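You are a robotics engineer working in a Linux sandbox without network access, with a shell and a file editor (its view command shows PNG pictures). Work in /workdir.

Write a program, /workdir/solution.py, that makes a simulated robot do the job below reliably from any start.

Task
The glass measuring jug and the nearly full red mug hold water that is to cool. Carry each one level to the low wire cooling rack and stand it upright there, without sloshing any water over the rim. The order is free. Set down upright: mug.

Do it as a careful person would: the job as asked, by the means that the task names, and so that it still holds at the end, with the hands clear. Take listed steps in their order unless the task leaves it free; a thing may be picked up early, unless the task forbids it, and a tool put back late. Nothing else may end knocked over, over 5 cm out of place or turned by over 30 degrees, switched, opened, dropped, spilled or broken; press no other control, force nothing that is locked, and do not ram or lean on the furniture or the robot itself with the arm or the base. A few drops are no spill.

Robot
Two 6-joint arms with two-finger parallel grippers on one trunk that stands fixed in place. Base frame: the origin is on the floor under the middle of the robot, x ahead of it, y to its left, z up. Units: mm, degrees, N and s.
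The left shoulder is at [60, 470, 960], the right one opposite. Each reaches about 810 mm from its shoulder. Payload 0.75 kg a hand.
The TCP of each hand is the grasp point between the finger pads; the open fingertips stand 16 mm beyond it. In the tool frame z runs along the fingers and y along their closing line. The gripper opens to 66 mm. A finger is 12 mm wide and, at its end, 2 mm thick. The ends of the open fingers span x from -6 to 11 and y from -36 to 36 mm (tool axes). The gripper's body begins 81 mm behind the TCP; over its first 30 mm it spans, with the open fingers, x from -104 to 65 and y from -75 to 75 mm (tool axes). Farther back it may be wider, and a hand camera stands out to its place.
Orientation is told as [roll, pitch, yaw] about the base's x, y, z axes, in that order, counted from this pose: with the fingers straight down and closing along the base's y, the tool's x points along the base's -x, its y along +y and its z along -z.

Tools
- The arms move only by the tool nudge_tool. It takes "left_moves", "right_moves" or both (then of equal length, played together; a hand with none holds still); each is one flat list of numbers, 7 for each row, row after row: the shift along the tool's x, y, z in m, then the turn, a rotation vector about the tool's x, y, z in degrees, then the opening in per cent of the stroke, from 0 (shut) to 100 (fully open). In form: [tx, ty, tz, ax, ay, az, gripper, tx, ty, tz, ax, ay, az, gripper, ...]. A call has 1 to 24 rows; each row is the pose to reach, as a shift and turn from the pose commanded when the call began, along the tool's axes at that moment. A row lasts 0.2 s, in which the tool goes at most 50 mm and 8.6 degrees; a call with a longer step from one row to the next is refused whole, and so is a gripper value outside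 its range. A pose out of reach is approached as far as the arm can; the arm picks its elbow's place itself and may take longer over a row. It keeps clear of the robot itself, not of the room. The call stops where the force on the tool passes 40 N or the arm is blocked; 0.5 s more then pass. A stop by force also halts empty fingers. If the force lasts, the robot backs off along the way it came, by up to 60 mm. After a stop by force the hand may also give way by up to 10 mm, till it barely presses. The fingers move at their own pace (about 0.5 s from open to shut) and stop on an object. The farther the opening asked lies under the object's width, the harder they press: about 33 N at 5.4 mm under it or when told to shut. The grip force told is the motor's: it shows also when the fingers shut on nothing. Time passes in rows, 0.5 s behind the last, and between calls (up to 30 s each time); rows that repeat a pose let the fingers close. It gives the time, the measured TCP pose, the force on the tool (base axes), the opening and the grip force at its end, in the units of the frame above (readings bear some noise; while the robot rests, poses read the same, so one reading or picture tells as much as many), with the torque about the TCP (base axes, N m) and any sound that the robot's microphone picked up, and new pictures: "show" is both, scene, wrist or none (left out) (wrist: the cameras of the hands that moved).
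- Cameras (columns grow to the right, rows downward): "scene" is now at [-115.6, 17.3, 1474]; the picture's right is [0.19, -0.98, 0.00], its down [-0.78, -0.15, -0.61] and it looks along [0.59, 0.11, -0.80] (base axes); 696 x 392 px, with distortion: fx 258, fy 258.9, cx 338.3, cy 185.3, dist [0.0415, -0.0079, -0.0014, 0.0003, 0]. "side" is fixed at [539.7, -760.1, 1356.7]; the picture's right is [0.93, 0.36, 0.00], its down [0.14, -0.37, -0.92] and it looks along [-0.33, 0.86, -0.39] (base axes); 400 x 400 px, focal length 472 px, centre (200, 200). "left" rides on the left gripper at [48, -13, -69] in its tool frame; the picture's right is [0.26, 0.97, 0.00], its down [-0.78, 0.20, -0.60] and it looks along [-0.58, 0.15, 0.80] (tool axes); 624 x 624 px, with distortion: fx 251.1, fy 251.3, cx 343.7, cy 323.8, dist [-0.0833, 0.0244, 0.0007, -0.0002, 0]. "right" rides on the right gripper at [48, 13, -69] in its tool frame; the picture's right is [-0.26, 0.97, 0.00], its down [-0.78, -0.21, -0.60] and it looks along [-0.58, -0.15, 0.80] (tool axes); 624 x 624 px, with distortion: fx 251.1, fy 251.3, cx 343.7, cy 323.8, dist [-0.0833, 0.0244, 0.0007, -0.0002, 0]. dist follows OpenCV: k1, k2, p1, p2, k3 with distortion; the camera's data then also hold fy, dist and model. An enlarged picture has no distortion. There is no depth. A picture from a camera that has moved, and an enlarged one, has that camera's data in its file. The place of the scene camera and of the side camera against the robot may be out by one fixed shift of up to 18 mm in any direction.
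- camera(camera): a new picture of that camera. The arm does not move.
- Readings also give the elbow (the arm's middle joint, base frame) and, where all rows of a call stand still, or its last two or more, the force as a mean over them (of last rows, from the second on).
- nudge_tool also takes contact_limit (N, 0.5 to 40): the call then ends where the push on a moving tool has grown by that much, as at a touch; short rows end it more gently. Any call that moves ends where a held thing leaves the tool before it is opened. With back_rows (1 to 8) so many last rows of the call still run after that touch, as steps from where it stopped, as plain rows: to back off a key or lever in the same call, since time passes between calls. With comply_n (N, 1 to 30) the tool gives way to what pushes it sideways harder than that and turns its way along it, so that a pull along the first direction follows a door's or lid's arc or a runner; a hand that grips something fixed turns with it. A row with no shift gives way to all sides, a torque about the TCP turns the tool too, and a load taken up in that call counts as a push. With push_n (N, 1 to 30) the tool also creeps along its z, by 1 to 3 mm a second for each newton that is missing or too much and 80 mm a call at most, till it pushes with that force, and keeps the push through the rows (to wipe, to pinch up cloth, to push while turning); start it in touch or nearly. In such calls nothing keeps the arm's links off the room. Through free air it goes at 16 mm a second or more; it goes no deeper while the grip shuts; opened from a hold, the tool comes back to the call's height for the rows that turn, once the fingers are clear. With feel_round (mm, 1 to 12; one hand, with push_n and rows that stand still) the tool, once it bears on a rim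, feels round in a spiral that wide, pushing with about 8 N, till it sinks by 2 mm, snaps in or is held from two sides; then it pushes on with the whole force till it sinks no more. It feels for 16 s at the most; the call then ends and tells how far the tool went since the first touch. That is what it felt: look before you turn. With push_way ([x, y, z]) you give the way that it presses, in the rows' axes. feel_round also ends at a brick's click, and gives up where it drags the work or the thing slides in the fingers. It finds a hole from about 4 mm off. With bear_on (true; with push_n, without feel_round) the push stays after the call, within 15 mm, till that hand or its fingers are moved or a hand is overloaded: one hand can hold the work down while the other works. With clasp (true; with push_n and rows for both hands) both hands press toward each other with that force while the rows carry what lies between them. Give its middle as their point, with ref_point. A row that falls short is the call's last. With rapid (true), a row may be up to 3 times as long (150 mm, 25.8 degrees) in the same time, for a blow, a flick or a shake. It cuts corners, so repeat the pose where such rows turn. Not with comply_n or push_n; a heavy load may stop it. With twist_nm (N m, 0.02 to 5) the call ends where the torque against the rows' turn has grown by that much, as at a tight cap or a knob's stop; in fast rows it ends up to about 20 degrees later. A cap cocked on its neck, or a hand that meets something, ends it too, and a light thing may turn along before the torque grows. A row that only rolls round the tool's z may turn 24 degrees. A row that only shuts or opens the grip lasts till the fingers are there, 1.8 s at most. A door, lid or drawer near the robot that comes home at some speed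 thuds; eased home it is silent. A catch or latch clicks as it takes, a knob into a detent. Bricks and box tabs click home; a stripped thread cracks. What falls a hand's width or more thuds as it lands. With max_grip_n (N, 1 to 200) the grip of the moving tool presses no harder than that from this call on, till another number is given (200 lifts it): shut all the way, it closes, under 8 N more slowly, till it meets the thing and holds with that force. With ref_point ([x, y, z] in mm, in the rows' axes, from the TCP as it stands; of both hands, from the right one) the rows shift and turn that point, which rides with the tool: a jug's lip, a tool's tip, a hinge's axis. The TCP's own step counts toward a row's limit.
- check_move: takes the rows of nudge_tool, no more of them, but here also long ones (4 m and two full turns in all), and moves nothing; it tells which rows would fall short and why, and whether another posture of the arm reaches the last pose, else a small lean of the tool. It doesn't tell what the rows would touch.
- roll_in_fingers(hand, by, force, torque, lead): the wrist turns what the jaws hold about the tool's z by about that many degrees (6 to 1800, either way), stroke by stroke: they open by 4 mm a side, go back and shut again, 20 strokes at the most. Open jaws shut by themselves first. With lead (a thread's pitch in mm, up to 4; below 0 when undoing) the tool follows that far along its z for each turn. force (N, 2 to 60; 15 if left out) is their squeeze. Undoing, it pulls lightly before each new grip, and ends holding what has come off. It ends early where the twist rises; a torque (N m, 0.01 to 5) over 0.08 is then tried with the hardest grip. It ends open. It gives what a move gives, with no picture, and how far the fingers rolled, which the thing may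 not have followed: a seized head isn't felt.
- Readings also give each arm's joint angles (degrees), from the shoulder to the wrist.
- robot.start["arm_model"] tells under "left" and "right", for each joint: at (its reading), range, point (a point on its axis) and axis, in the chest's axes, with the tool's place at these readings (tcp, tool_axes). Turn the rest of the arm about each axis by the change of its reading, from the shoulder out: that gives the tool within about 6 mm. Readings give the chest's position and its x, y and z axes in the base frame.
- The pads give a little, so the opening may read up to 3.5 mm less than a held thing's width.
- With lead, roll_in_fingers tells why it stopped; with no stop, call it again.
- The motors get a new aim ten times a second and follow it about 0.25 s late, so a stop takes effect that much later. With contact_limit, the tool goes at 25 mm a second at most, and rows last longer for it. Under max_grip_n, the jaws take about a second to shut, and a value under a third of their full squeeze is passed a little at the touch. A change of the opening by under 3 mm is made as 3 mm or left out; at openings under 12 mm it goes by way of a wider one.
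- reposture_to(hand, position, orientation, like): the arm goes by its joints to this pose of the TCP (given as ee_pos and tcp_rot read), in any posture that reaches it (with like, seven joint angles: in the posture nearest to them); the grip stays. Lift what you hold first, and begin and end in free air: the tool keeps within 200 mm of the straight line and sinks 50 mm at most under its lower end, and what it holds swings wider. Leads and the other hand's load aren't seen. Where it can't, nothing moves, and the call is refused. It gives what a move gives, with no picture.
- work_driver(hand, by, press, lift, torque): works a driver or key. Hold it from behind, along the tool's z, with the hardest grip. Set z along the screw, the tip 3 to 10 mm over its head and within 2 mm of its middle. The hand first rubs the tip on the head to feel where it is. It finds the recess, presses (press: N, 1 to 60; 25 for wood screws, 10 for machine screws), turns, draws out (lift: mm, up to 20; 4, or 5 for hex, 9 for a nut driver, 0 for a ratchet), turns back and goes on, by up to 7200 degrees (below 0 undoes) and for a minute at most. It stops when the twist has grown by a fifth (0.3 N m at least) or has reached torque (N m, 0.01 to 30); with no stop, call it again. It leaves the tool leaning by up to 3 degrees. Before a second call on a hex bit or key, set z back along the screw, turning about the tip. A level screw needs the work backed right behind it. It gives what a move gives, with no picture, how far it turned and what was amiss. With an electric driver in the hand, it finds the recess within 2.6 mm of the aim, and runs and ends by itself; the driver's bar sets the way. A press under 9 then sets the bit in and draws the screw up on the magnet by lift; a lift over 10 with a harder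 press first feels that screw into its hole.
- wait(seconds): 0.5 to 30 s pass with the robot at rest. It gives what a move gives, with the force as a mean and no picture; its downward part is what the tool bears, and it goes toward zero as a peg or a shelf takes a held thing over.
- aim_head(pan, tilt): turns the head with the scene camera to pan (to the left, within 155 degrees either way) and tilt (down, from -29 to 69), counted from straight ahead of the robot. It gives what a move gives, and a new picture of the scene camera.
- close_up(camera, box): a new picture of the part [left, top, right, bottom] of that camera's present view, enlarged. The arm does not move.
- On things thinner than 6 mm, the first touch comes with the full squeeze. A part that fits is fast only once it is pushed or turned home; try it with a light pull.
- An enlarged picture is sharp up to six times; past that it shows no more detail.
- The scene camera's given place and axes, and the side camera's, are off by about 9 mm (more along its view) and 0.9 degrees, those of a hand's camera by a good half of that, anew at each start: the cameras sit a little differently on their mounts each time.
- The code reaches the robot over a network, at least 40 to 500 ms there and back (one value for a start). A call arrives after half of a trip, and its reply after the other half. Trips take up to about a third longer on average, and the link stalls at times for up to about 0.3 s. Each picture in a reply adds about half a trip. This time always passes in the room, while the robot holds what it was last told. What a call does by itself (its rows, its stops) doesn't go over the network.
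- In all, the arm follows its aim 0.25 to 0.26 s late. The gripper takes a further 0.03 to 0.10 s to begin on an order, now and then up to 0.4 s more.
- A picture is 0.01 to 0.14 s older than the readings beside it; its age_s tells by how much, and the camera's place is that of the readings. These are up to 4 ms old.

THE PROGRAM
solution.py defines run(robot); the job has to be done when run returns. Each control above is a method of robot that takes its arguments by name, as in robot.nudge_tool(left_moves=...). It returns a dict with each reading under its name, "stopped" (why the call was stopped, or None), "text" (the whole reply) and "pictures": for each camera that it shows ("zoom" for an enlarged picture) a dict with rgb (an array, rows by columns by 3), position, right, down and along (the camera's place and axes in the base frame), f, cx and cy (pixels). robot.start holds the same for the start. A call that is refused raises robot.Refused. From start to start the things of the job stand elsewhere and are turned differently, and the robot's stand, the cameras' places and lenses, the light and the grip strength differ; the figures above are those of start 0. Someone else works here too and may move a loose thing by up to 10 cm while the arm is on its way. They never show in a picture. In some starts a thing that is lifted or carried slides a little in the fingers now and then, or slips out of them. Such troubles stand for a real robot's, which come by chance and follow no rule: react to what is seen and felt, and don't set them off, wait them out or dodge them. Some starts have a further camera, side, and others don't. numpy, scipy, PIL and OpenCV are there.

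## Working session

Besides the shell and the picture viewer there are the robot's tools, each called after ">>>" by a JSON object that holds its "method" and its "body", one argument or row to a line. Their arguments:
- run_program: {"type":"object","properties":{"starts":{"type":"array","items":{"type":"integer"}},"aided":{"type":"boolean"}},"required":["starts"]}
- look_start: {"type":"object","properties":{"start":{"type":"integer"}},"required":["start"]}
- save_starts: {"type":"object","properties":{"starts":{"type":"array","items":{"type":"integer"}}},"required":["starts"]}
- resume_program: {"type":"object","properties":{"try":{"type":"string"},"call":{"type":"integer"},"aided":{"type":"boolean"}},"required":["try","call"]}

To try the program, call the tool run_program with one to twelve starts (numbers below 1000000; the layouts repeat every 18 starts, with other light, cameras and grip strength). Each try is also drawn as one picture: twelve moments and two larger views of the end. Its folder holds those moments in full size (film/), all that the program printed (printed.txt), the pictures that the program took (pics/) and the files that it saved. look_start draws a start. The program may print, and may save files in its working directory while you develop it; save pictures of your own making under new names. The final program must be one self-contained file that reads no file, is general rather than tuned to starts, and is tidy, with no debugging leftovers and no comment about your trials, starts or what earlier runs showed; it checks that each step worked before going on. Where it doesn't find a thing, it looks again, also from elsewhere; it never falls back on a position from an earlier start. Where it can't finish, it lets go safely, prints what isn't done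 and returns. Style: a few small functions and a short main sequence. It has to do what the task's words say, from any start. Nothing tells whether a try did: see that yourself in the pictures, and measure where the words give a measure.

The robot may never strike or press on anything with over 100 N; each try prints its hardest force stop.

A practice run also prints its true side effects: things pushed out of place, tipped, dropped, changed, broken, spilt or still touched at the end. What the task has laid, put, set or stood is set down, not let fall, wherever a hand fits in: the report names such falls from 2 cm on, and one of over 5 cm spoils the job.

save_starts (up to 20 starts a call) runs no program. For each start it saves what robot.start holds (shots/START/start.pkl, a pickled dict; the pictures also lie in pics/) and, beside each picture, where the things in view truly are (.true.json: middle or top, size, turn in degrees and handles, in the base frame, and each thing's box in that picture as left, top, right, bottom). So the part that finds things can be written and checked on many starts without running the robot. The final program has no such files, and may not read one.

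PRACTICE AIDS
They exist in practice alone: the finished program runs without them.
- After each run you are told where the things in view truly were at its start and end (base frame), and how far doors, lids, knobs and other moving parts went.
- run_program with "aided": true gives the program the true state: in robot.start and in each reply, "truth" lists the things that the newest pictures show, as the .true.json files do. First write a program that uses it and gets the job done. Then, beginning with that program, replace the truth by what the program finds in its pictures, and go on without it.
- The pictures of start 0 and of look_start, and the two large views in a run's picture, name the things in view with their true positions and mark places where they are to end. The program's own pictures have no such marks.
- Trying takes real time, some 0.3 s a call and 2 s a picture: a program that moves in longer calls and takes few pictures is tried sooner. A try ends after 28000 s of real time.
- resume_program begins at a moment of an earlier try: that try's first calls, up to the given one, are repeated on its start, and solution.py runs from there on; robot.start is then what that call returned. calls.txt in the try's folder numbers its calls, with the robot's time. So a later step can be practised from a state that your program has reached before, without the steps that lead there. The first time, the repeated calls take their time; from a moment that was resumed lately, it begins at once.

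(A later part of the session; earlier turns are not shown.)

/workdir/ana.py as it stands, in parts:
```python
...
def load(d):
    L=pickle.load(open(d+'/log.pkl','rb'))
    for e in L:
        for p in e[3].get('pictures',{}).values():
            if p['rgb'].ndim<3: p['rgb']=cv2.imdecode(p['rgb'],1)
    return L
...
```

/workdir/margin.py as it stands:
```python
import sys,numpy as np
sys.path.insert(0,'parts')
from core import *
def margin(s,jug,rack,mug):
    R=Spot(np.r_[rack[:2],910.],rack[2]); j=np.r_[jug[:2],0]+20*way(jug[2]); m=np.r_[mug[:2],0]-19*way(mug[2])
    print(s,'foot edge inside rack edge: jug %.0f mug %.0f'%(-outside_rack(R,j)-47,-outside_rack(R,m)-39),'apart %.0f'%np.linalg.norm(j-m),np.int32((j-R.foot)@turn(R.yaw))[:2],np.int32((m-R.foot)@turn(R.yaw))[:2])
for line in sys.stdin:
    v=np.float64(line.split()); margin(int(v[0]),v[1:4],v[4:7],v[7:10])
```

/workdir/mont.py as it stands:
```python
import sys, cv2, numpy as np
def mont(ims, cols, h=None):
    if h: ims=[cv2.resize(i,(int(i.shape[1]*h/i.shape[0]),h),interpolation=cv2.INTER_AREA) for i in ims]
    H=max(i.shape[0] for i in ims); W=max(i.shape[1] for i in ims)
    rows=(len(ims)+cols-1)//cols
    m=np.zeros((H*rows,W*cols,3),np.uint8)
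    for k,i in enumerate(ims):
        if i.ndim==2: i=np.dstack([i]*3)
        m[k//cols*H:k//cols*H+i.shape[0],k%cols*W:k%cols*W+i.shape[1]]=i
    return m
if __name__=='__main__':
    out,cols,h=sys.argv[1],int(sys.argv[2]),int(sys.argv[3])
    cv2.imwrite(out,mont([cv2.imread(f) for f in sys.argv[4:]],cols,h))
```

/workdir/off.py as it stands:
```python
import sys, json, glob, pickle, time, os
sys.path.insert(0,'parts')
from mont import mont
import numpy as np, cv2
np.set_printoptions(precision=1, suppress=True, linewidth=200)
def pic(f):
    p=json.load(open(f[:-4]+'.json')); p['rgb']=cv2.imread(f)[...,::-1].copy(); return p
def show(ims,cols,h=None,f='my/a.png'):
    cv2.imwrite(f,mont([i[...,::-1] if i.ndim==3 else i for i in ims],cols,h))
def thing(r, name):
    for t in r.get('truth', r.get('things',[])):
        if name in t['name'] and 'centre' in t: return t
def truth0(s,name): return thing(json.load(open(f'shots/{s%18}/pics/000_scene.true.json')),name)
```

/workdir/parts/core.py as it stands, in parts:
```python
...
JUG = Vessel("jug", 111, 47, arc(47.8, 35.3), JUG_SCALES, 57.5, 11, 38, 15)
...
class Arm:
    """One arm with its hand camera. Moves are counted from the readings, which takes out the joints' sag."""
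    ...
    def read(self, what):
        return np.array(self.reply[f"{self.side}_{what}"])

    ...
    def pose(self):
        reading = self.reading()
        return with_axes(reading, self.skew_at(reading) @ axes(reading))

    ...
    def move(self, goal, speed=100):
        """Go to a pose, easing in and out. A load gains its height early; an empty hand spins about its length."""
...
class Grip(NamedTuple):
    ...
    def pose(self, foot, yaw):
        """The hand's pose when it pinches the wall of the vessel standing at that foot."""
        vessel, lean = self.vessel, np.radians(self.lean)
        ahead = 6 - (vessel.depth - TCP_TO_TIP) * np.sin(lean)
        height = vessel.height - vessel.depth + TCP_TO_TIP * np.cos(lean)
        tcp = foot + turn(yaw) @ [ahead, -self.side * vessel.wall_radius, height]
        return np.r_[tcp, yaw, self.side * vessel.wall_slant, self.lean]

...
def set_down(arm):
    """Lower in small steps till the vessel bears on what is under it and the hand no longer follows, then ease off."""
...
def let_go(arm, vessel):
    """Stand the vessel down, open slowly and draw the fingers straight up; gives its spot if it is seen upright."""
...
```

View /workdir/my/a.png

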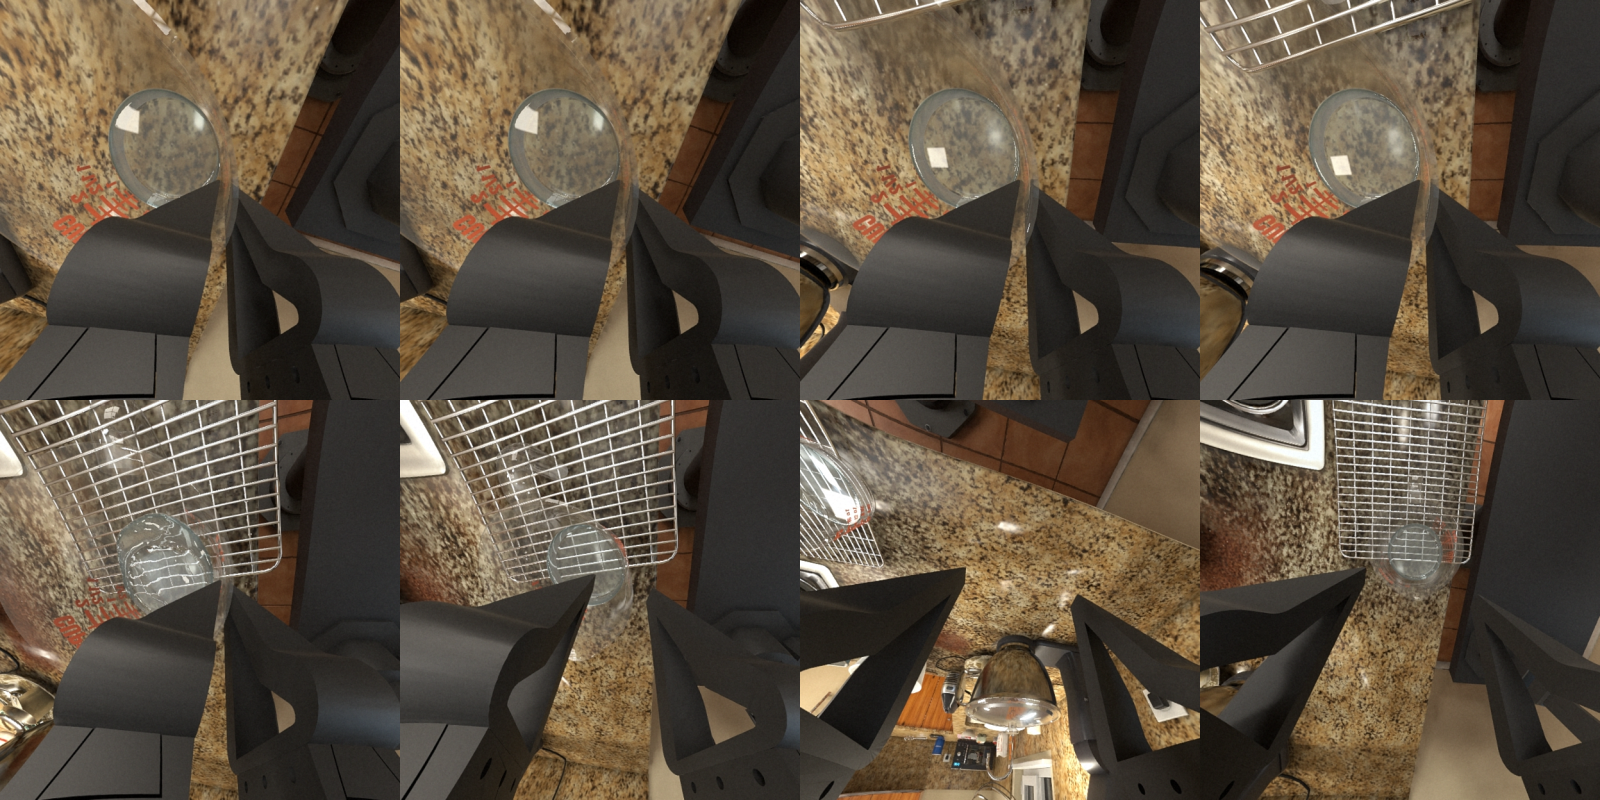

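View /workdir/my/b.png

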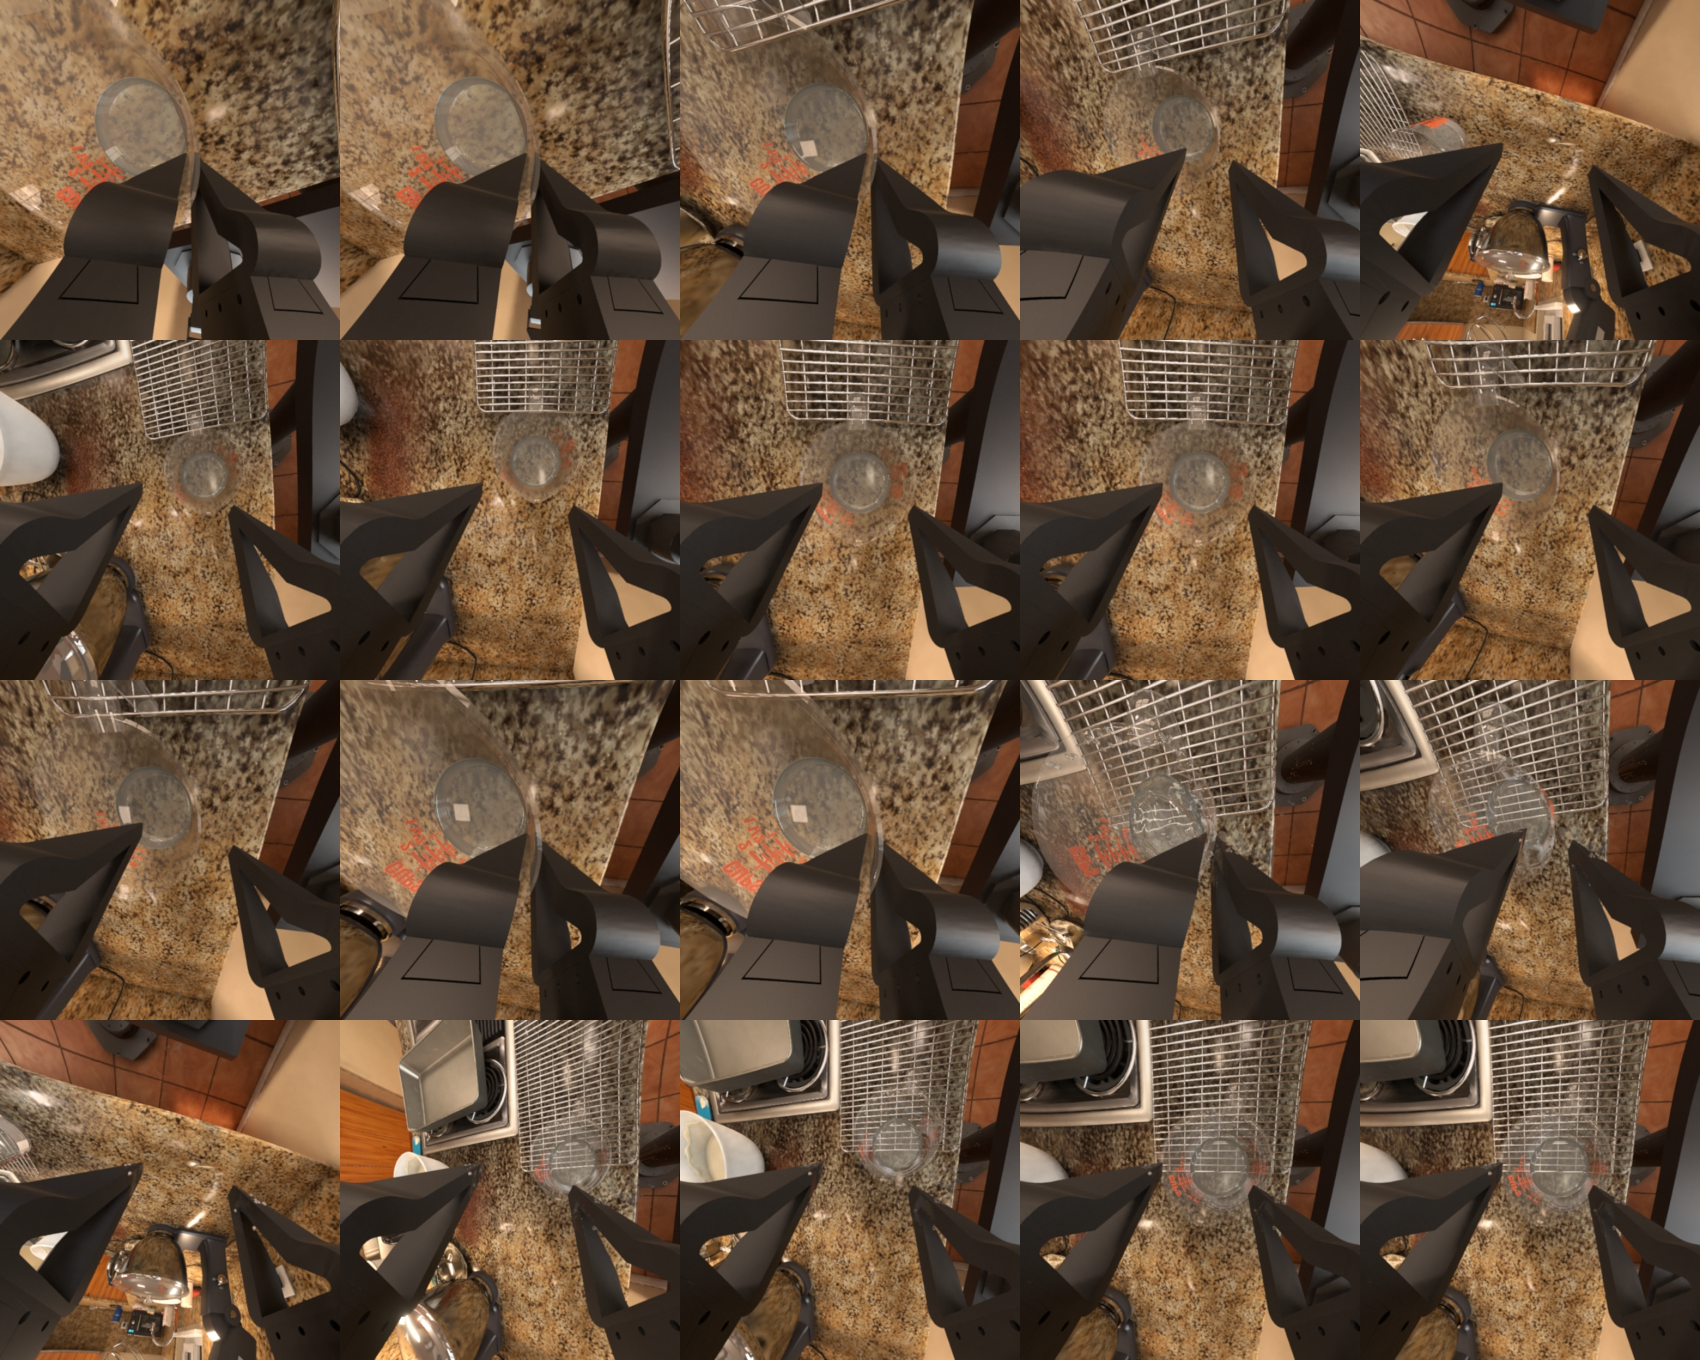

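```bash
cd /workdir && cmp solution.py final_v5.py && echo same && cat > t_size.py <<'EOF'
from off import *
for d in sorted(glob.glob('runs/0[5-7]*')):
    if not os.path.exists(d+'/log.pkl'): continue
    L=pickle.load(open(d+'/log.pkl','rb')); last={}
    for n,st,kw,r in L:
        if n!='nudge_tool': continue
        S='left' if 'left_moves' in kw else 'right'; name='jug' if S=='left' else 'mug'; t=thing(r,name)
        if not t: continue
        z=r[S+'_ee_pos'][2]; h=t['centre'][2]-{'jug':965,'mug':957}[name]
        if 'carry' in st and S in last and (z-h)-(last[S][0]-last[S][1])>6:
            print(f"{d[5:]:14s} {name} sank {(z-h)-(last[S][0]-last[S][1]):3.0f}  foot over counter {last[S][1]:.0f} -> {h:.0f}  hand rose {z-last[S][0]:.0f}  tilt {t['tilt']}  {st[-2]}")
        last[S]=(z,h)
EOF
python3 t_size.py | sort -k2,2 -k4,4n; grep -h "slid" runs/*/printed.txt | awk '{print $3,$5}' | sort -k1,1 -k2,2n | uniq -c | tr -s ' ' | tr '\n' ';'
```

```text
same
065_start9     jug sank   7  foot over counter 13 -> 10  hand rose 4  tilt 1  carry_leg
065_start1     jug sank  11  foot over counter 10 -> 4  hand rose 5  tilt 3  carry_leg
063_start309   jug sank   6  foot over counter 13 -> 9  hand rose 2  tilt 2  carry_leg
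063_start315   jug sank   6  foot over counter 11 -> 5  hand rose 0  tilt 1  carry_leg
063_start318   jug sank   6  foot over counter 7 -> 2  hand rose 1  tilt 2  carry_leg
063_start318   jug sank   7  foot over counter 8 -> 6  hand rose 5  tilt 7  carry_leg
063_start320   jug sank   7  foot over counter 14 -> 32  hand rose 25  tilt 4  carry_leg
076_start315   jug sank   7  foot over counter 13 -> 8  hand rose 2  tilt 3  carry_leg
077_start322   jug sank   7  foot over counter 10 -> 7  hand rose 4  tilt 3  carry_leg
059_start308   jug sank   8  foot over counter 7 -> 24  hand rose 25  tilt 2  carry_leg
064_start326   jug sank   8  foot over counter 1 -> 2  hand rose 9  tilt 2  carry_leg
059_start312   jug sank   9  foot over counter 9 -> 6  hand rose 6  tilt 2  carry_leg
064_start336   jug sank   9  foot over counter 0 -> 1  hand rose 10  tilt 1  settle
063_start320   jug sank  10  foot over counter 2 -> 2  hand rose 10  tilt 2  settle
059_start309   jug sank  12  foot over counter 1 -> 2  hand rose 13  tilt 0  settle
063_start320   jug sank  12  foot over counter 10 -> 2  hand rose 4  tilt 2  carry_leg
064_start326   jug sank  13  foot over counter 13 -> 1  hand rose 1  tilt 1  carry_leg
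077_start309   jug sank  13  foot over counter 1 -> 1  hand rose 13  tilt 0  settle
076_start307   jug sank  16  foot over counter 11 -> 1  hand rose 6  tilt 2  carry_leg
059_start307   jug sank  25  foot over counter 14 -> 13  hand rose 24  tilt 15  carry_leg
059_start314   mug sank   7  foot over counter 1 -> 5  hand rose 11  tilt 11  settle
059_start314   mug sank   8  foot over counter 1 -> 7  hand rose 14  tilt 15  settle
064_start336   mug sank   8  foot over counter 13 -> 23  hand rose 18  tilt 3  carry_leg
064_start338   mug sank  16  foot over counter 10 -> 1  hand rose 7  tilt 1  carry_leg
077_start309   mug sank  39  foot over counter 10 -> 2  hand rose 31  tilt 89  carry_leg
059_start309   mug sank  42  foot over counter 11 -> 0  hand rose 31  tilt 0  carry_leg
076_start2763  mug sank  17  foot over counter 9 -> 2  hand rose 10  tilt 4  carry_leg
 1 jug 7; 1 jug 10; 4 jug 11; 4 jug 13; 4 jug 14; 3 jug 15; 2 jug 16; 3 jug 17; 1 jug 18; 3 jug 19; 2 jug 20; 2 jug 22; 1 mug 3; 1 mug 4; 5 mug 5; 5 mug 6; 3 mug 8; 2 mug 9; 1 mug 10; 1 mug 12; 1 mug 13; 1 mug 14; 1 mug 17; 1 mug 28;
```

```bash
cd /workdir && cat > back.py <<'EOF'
s=open('parts/core.py').read()
s+='''

def run(robot):
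    def tell(what, r):
        print(what, r["left_ee_pos"], "gap", r["left_finger_gap"], "grip", r["left_grasp_force"],
              [(t["name"][-4:], t["centre"], t.get("tilt")) for t in r["truth"] if "centre" in t and t["name"][-4:] in (" jug", "rack")])
    arm = Arm(robot, "left")
    arm.opening = 0
    tell("start", robot.start)
    set_down(arm); tell("down", arm.reply)
    arm.move(arm.pose() + [-4, 70, 0, 0, 0, 0], 25); tell("back", arm.reply)
    let_go(arm, JUG); tell("let go", arm.reply)
'''
open('solution.py','w').write(s)
EOF
python3 back.py
```

```text
(no output)
```

>>> {"method": "resume_program", "body": {
  "try": "079_start613",
  "call": 35,
  "aided": true
}}

```text
start 613: the program ran to its end; ended at 85 s after 18 calls; force stops 0; side effects: cooling rack was pushed out of place; picture: runs/081_start613/film.png
truly, at the start (base frame, mm): glass measuring jug middle [365.0, 503.0, 965.0], turned 108.0 degrees; cooling rack top [374.0, 133.0, 928.0], turned -85.0 degrees; mug middle [440.0, -171.0, 957.0], turned -123.0 degrees; cooling rack middle [374.0, 133.0, 919.0], turned -85.0 degrees; near left burner knob middle [621.0, -569.0, 926.0], turned to 0.0 degrees (shut 0.0, open 200.0); milk pan middle [710.0, -365.0, 973.0], turned 45.0 degrees; clear bowl cover middle [710.0, 641.0, 1142.0], turned -90.0 degrees
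truly, at the end (base frame, mm): glass measuring jug middle [340.0, 281.0, 980.0], turned 82.0 degrees; cooling rack top [383.0, 65.0, 928.0], turned -85.0 degrees; mug middle [442.0, -182.0, 957.0], turned -124.0 degrees; cooling rack middle [383.0, 65.0, 919.0], turned -85.0 degrees; near left burner knob middle [621.0, -569.0, 926.0], turned to 0.0 degrees (shut 0.0, open 200.0)
truly, parts that move: near left burner knob turns from 0 (shut) to 200 (open) degrees: 0 at the start, 0 to 0 on the way, 0 at the end; stand mixer whisk turns from 0 (shut) to 360 (open) degrees: 0 at the start, 0 to 0 on the way, 0 at the end; stand mixer speed dial turns from 0 (shut) to 180 (open) degrees: 0 at the start, 0 to 0 on the way, 0 at the end
start [288.5, 250.7, 1036.8] gap 3.5 grip 26.0 [(' jug', [349.0, 223.0, 988.0], 19), ('rack', [382.0, 65.0, 919.0], 0)]
down [288.5, 249.8, 1033.0] gap 3.9 grip 26.3 [(' jug', [350.0, 220.0, 989.0], 20), ('rack', [382.0, 65.0, 919.0], 0)]
back [285.3, 320.4, 1021.8] gap 3.5 grip 26.0 [(' jug', [337.0, 272.0, 976.0], 7), ('rack', [382.0, 67.0, 935.0], 6)]
let go [285.6, 321.5, 1065.8] gap 32.8 grip 0.0 [(' jug', [340.0, 281.0, 980.0], 17), ('rack', [383.0, 65.0, 919.0], 0)]
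```

>>> {"method": "resume_program", "body": {
  "try": "080_start73912",
  "call": 64,
  "aided": true
}}

```text
start 73912: the program ran to its end; ended at 150 s after 38 calls; force stops 0; side effects: measuring jug tipped; spilled 177 ml or g; cooling rack was pushed out of place; something was spilt; picture: runs/082_start73912/film.png
truly, at the start (base frame, mm): glass measuring jug middle [480.0, 365.0, 965.0], turned 160.0 degrees; cooling rack top [450.0, 0.0, 928.0], turned -90.0 degrees; mug middle [370.0, -313.0, 957.0], turned -171.0 degrees; cooling rack middle [450.0, 0.0, 919.0], turned -90.0 degrees
truly, at the end (base frame, mm): glass measuring jug middle [419.0, 172.0, 960.0], turned 62.0 degrees; cooling rack top [451.0, -79.0, 928.0], turned -89.0 degrees; mug middle [370.0, -320.0, 957.0], turned -173.0 degrees; cooling rack middle [451.0, -79.0, 919.0], turned -89.0 degrees
start [388.9, 132.9, 1038.7] gap 5.2 grip 33.2 [(' jug', [444.0, 99.0, 988.0], 20), ('rack', [450.0, -78.0, 919.0], 0)]
down [390.9, 132.9, 979.3] gap 15.2 grip 33.1 [(' jug', [457.0, 96.0, 983.0], 52), ('rack', [451.0, -76.0, 942.0], 9)]
back [380.7, 199.4, 968.1] gap 16.3 grip 32.8 [(' jug', [444.0, 156.0, 974.0], 51), ('rack', [451.0, -79.0, 919.0], 0)]
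let go [384.0, 201.7, 1071.5] gap 32.9 grip 0.1 [(' jug', [419.0, 172.0, 960.0], 82), ('rack', [451.0, -79.0, 919.0], 0)]
```

```bash
cd /workdir && cp final_v5.py solution.py
```

```text
(no output)
```

```bash
cd /workdir && cmp solution.py runs/080_start841506/solution.py && cmp solution.py runs/079_start612/solution.py && echo "identical to the tested file"; grep -nE "open\(|pickle|truth|imwrite|print\(" solution.py; printf '%s\n' "612 421 201 74 429 82 -94 391 7 -174" "614 406 84 -107 436 -29 103 429 -131 175" "615 355 143 79 403 30 -87 381 -45 -10" "616 432 85 87 450 0 -90 422 -92 -171" "617 386 111 167 392 9 -95 347 -115 -93" "618 411 151 3 469 24 93 448 -82 -90" "619 449 9 68 453 -72 -99 420 -151 77" "620 362 114 65 435 34 -77 429 -87 -89" "621 426 154 94 445 116 97 458 -23 2" "622 368 127 57 400 50 -90 379 -87 -82" "623 349 19 77 394 -42 -74 411 -184 -85" "624 385 87 -104 397 -25 85 375 -123 9" "625 344 184 82 383 66 97 381 -30 -75" "626 385 155 35 450 50 -90 395 -55 -163" "627 437 166 -125 450 50 -90 438 -80 -74" "628 402 274 -90 400 140 73 320 56 -165" "629 451 125 -111 468 -15 -92 441 -73 74" "8447 405 136 172 392 9 -95 366 -89 -90" "216035 451 112 -105 468 -15 -92 447 -95 72" "468290 397 72 -107 436 -29 103 424 -141 171" "590771 333 54 72 394 -42 -74 397 -148 -86" "841506 414 102 10 469 24 93 448 -134 -93" | python3 margin.py | cut -d'[' -f1; python3 mont.py my/a.png 4 250 $(for d in runs/080_*; do ls $d/film/11_*; done)
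```

```text
identical to the tested file
644:        print(f"{step.__name__}: {trouble}")
666:        print(f"Not done: the {vessel.name} is not seen standing on the rack.")
612 foot edge inside rack edge: jug 15 mug 77 apart 212 
614 foot edge inside rack edge: jug 53 mug 57 apart 203 
615 foot edge inside rack edge: jug 18 mug 47 apart 204 
616 foot edge inside rack edge: jug 48 mug 72 apart 194 
617 foot edge inside rack edge: jug 48 mug 53 apart 212 
618 foot edge inside rack edge: jug 23 mug 65 apart 216 
619 foot edge inside rack edge: jug 54 mug 59 apart 201 
620 foot edge inside rack edge: jug 42 mug 62 apart 208 
621 foot edge inside rack edge: jug 70 mug 23 apart 198 
622 foot edge inside rack edge: jug 59 mug 43 apart 212 
623 foot edge inside rack edge: jug 64 mug 38 apart 211 
624 foot edge inside rack edge: jug 58 mug 57 apart 195 
625 foot edge inside rack edge: jug 12 mug 75 apart 217 
626 foot edge inside rack edge: jug 34 mug 54 apart 216 
627 foot edge inside rack edge: jug 53 mug 49 apart 211 
628 foot edge inside rack edge: jug 43 mug 55 apart 203 
629 foot edge inside rack edge: jug 33 mug 61 apart 198 
8447 foot edge inside rack edge: jug 24 mug 72 apart 210 
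216035 foot edge inside rack edge: jug 46 mug 62 apart 206 
468290 foot edge inside rack edge: jug 58 mug 47 apart 204 
590771 foot edge inside rack edge: jug 27 mug 69 apart 210 
841506 foot edge inside rack edge: jug 52 mug 23 apart 221 
```

View /workdir/my/a.png

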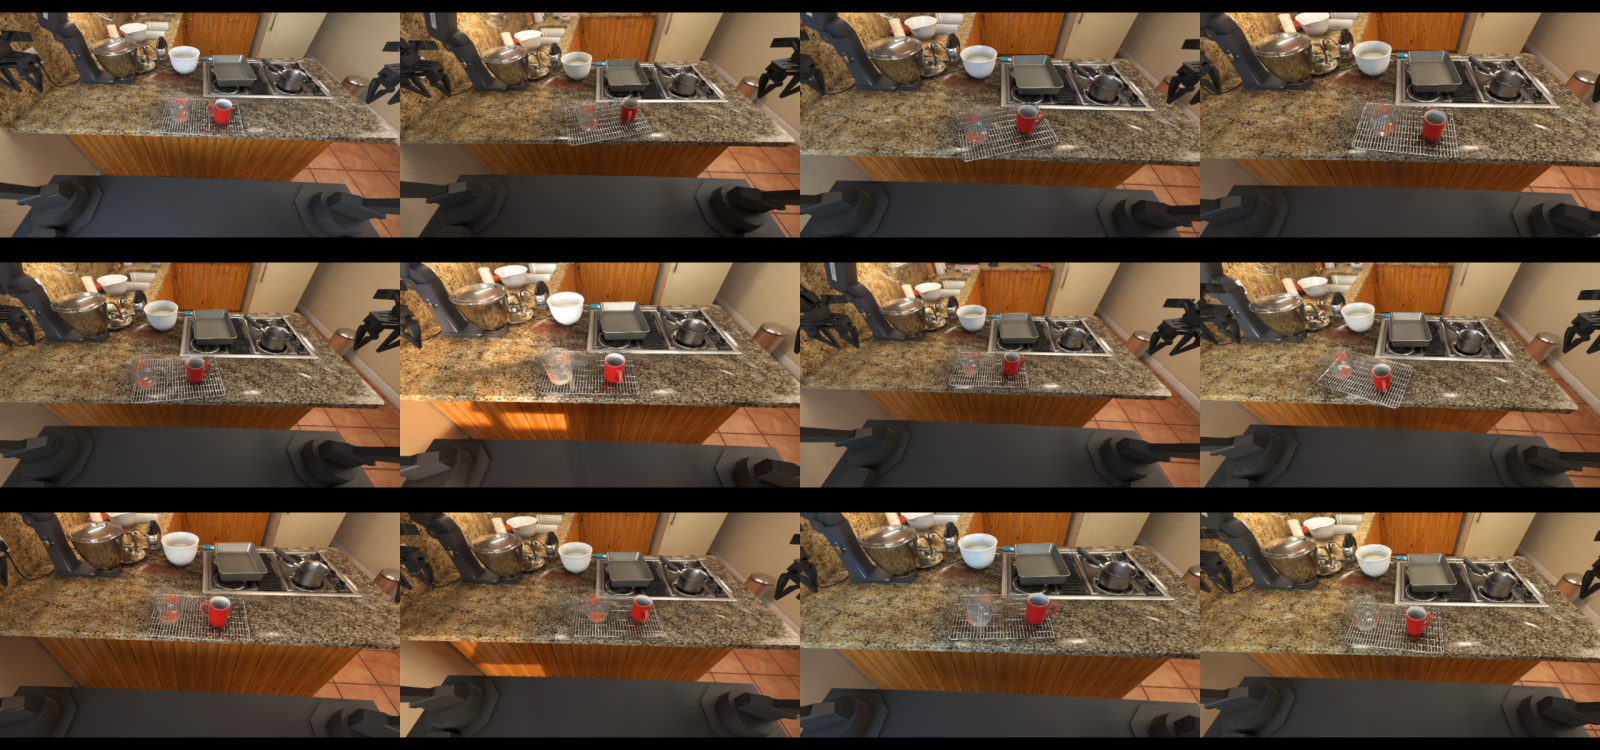

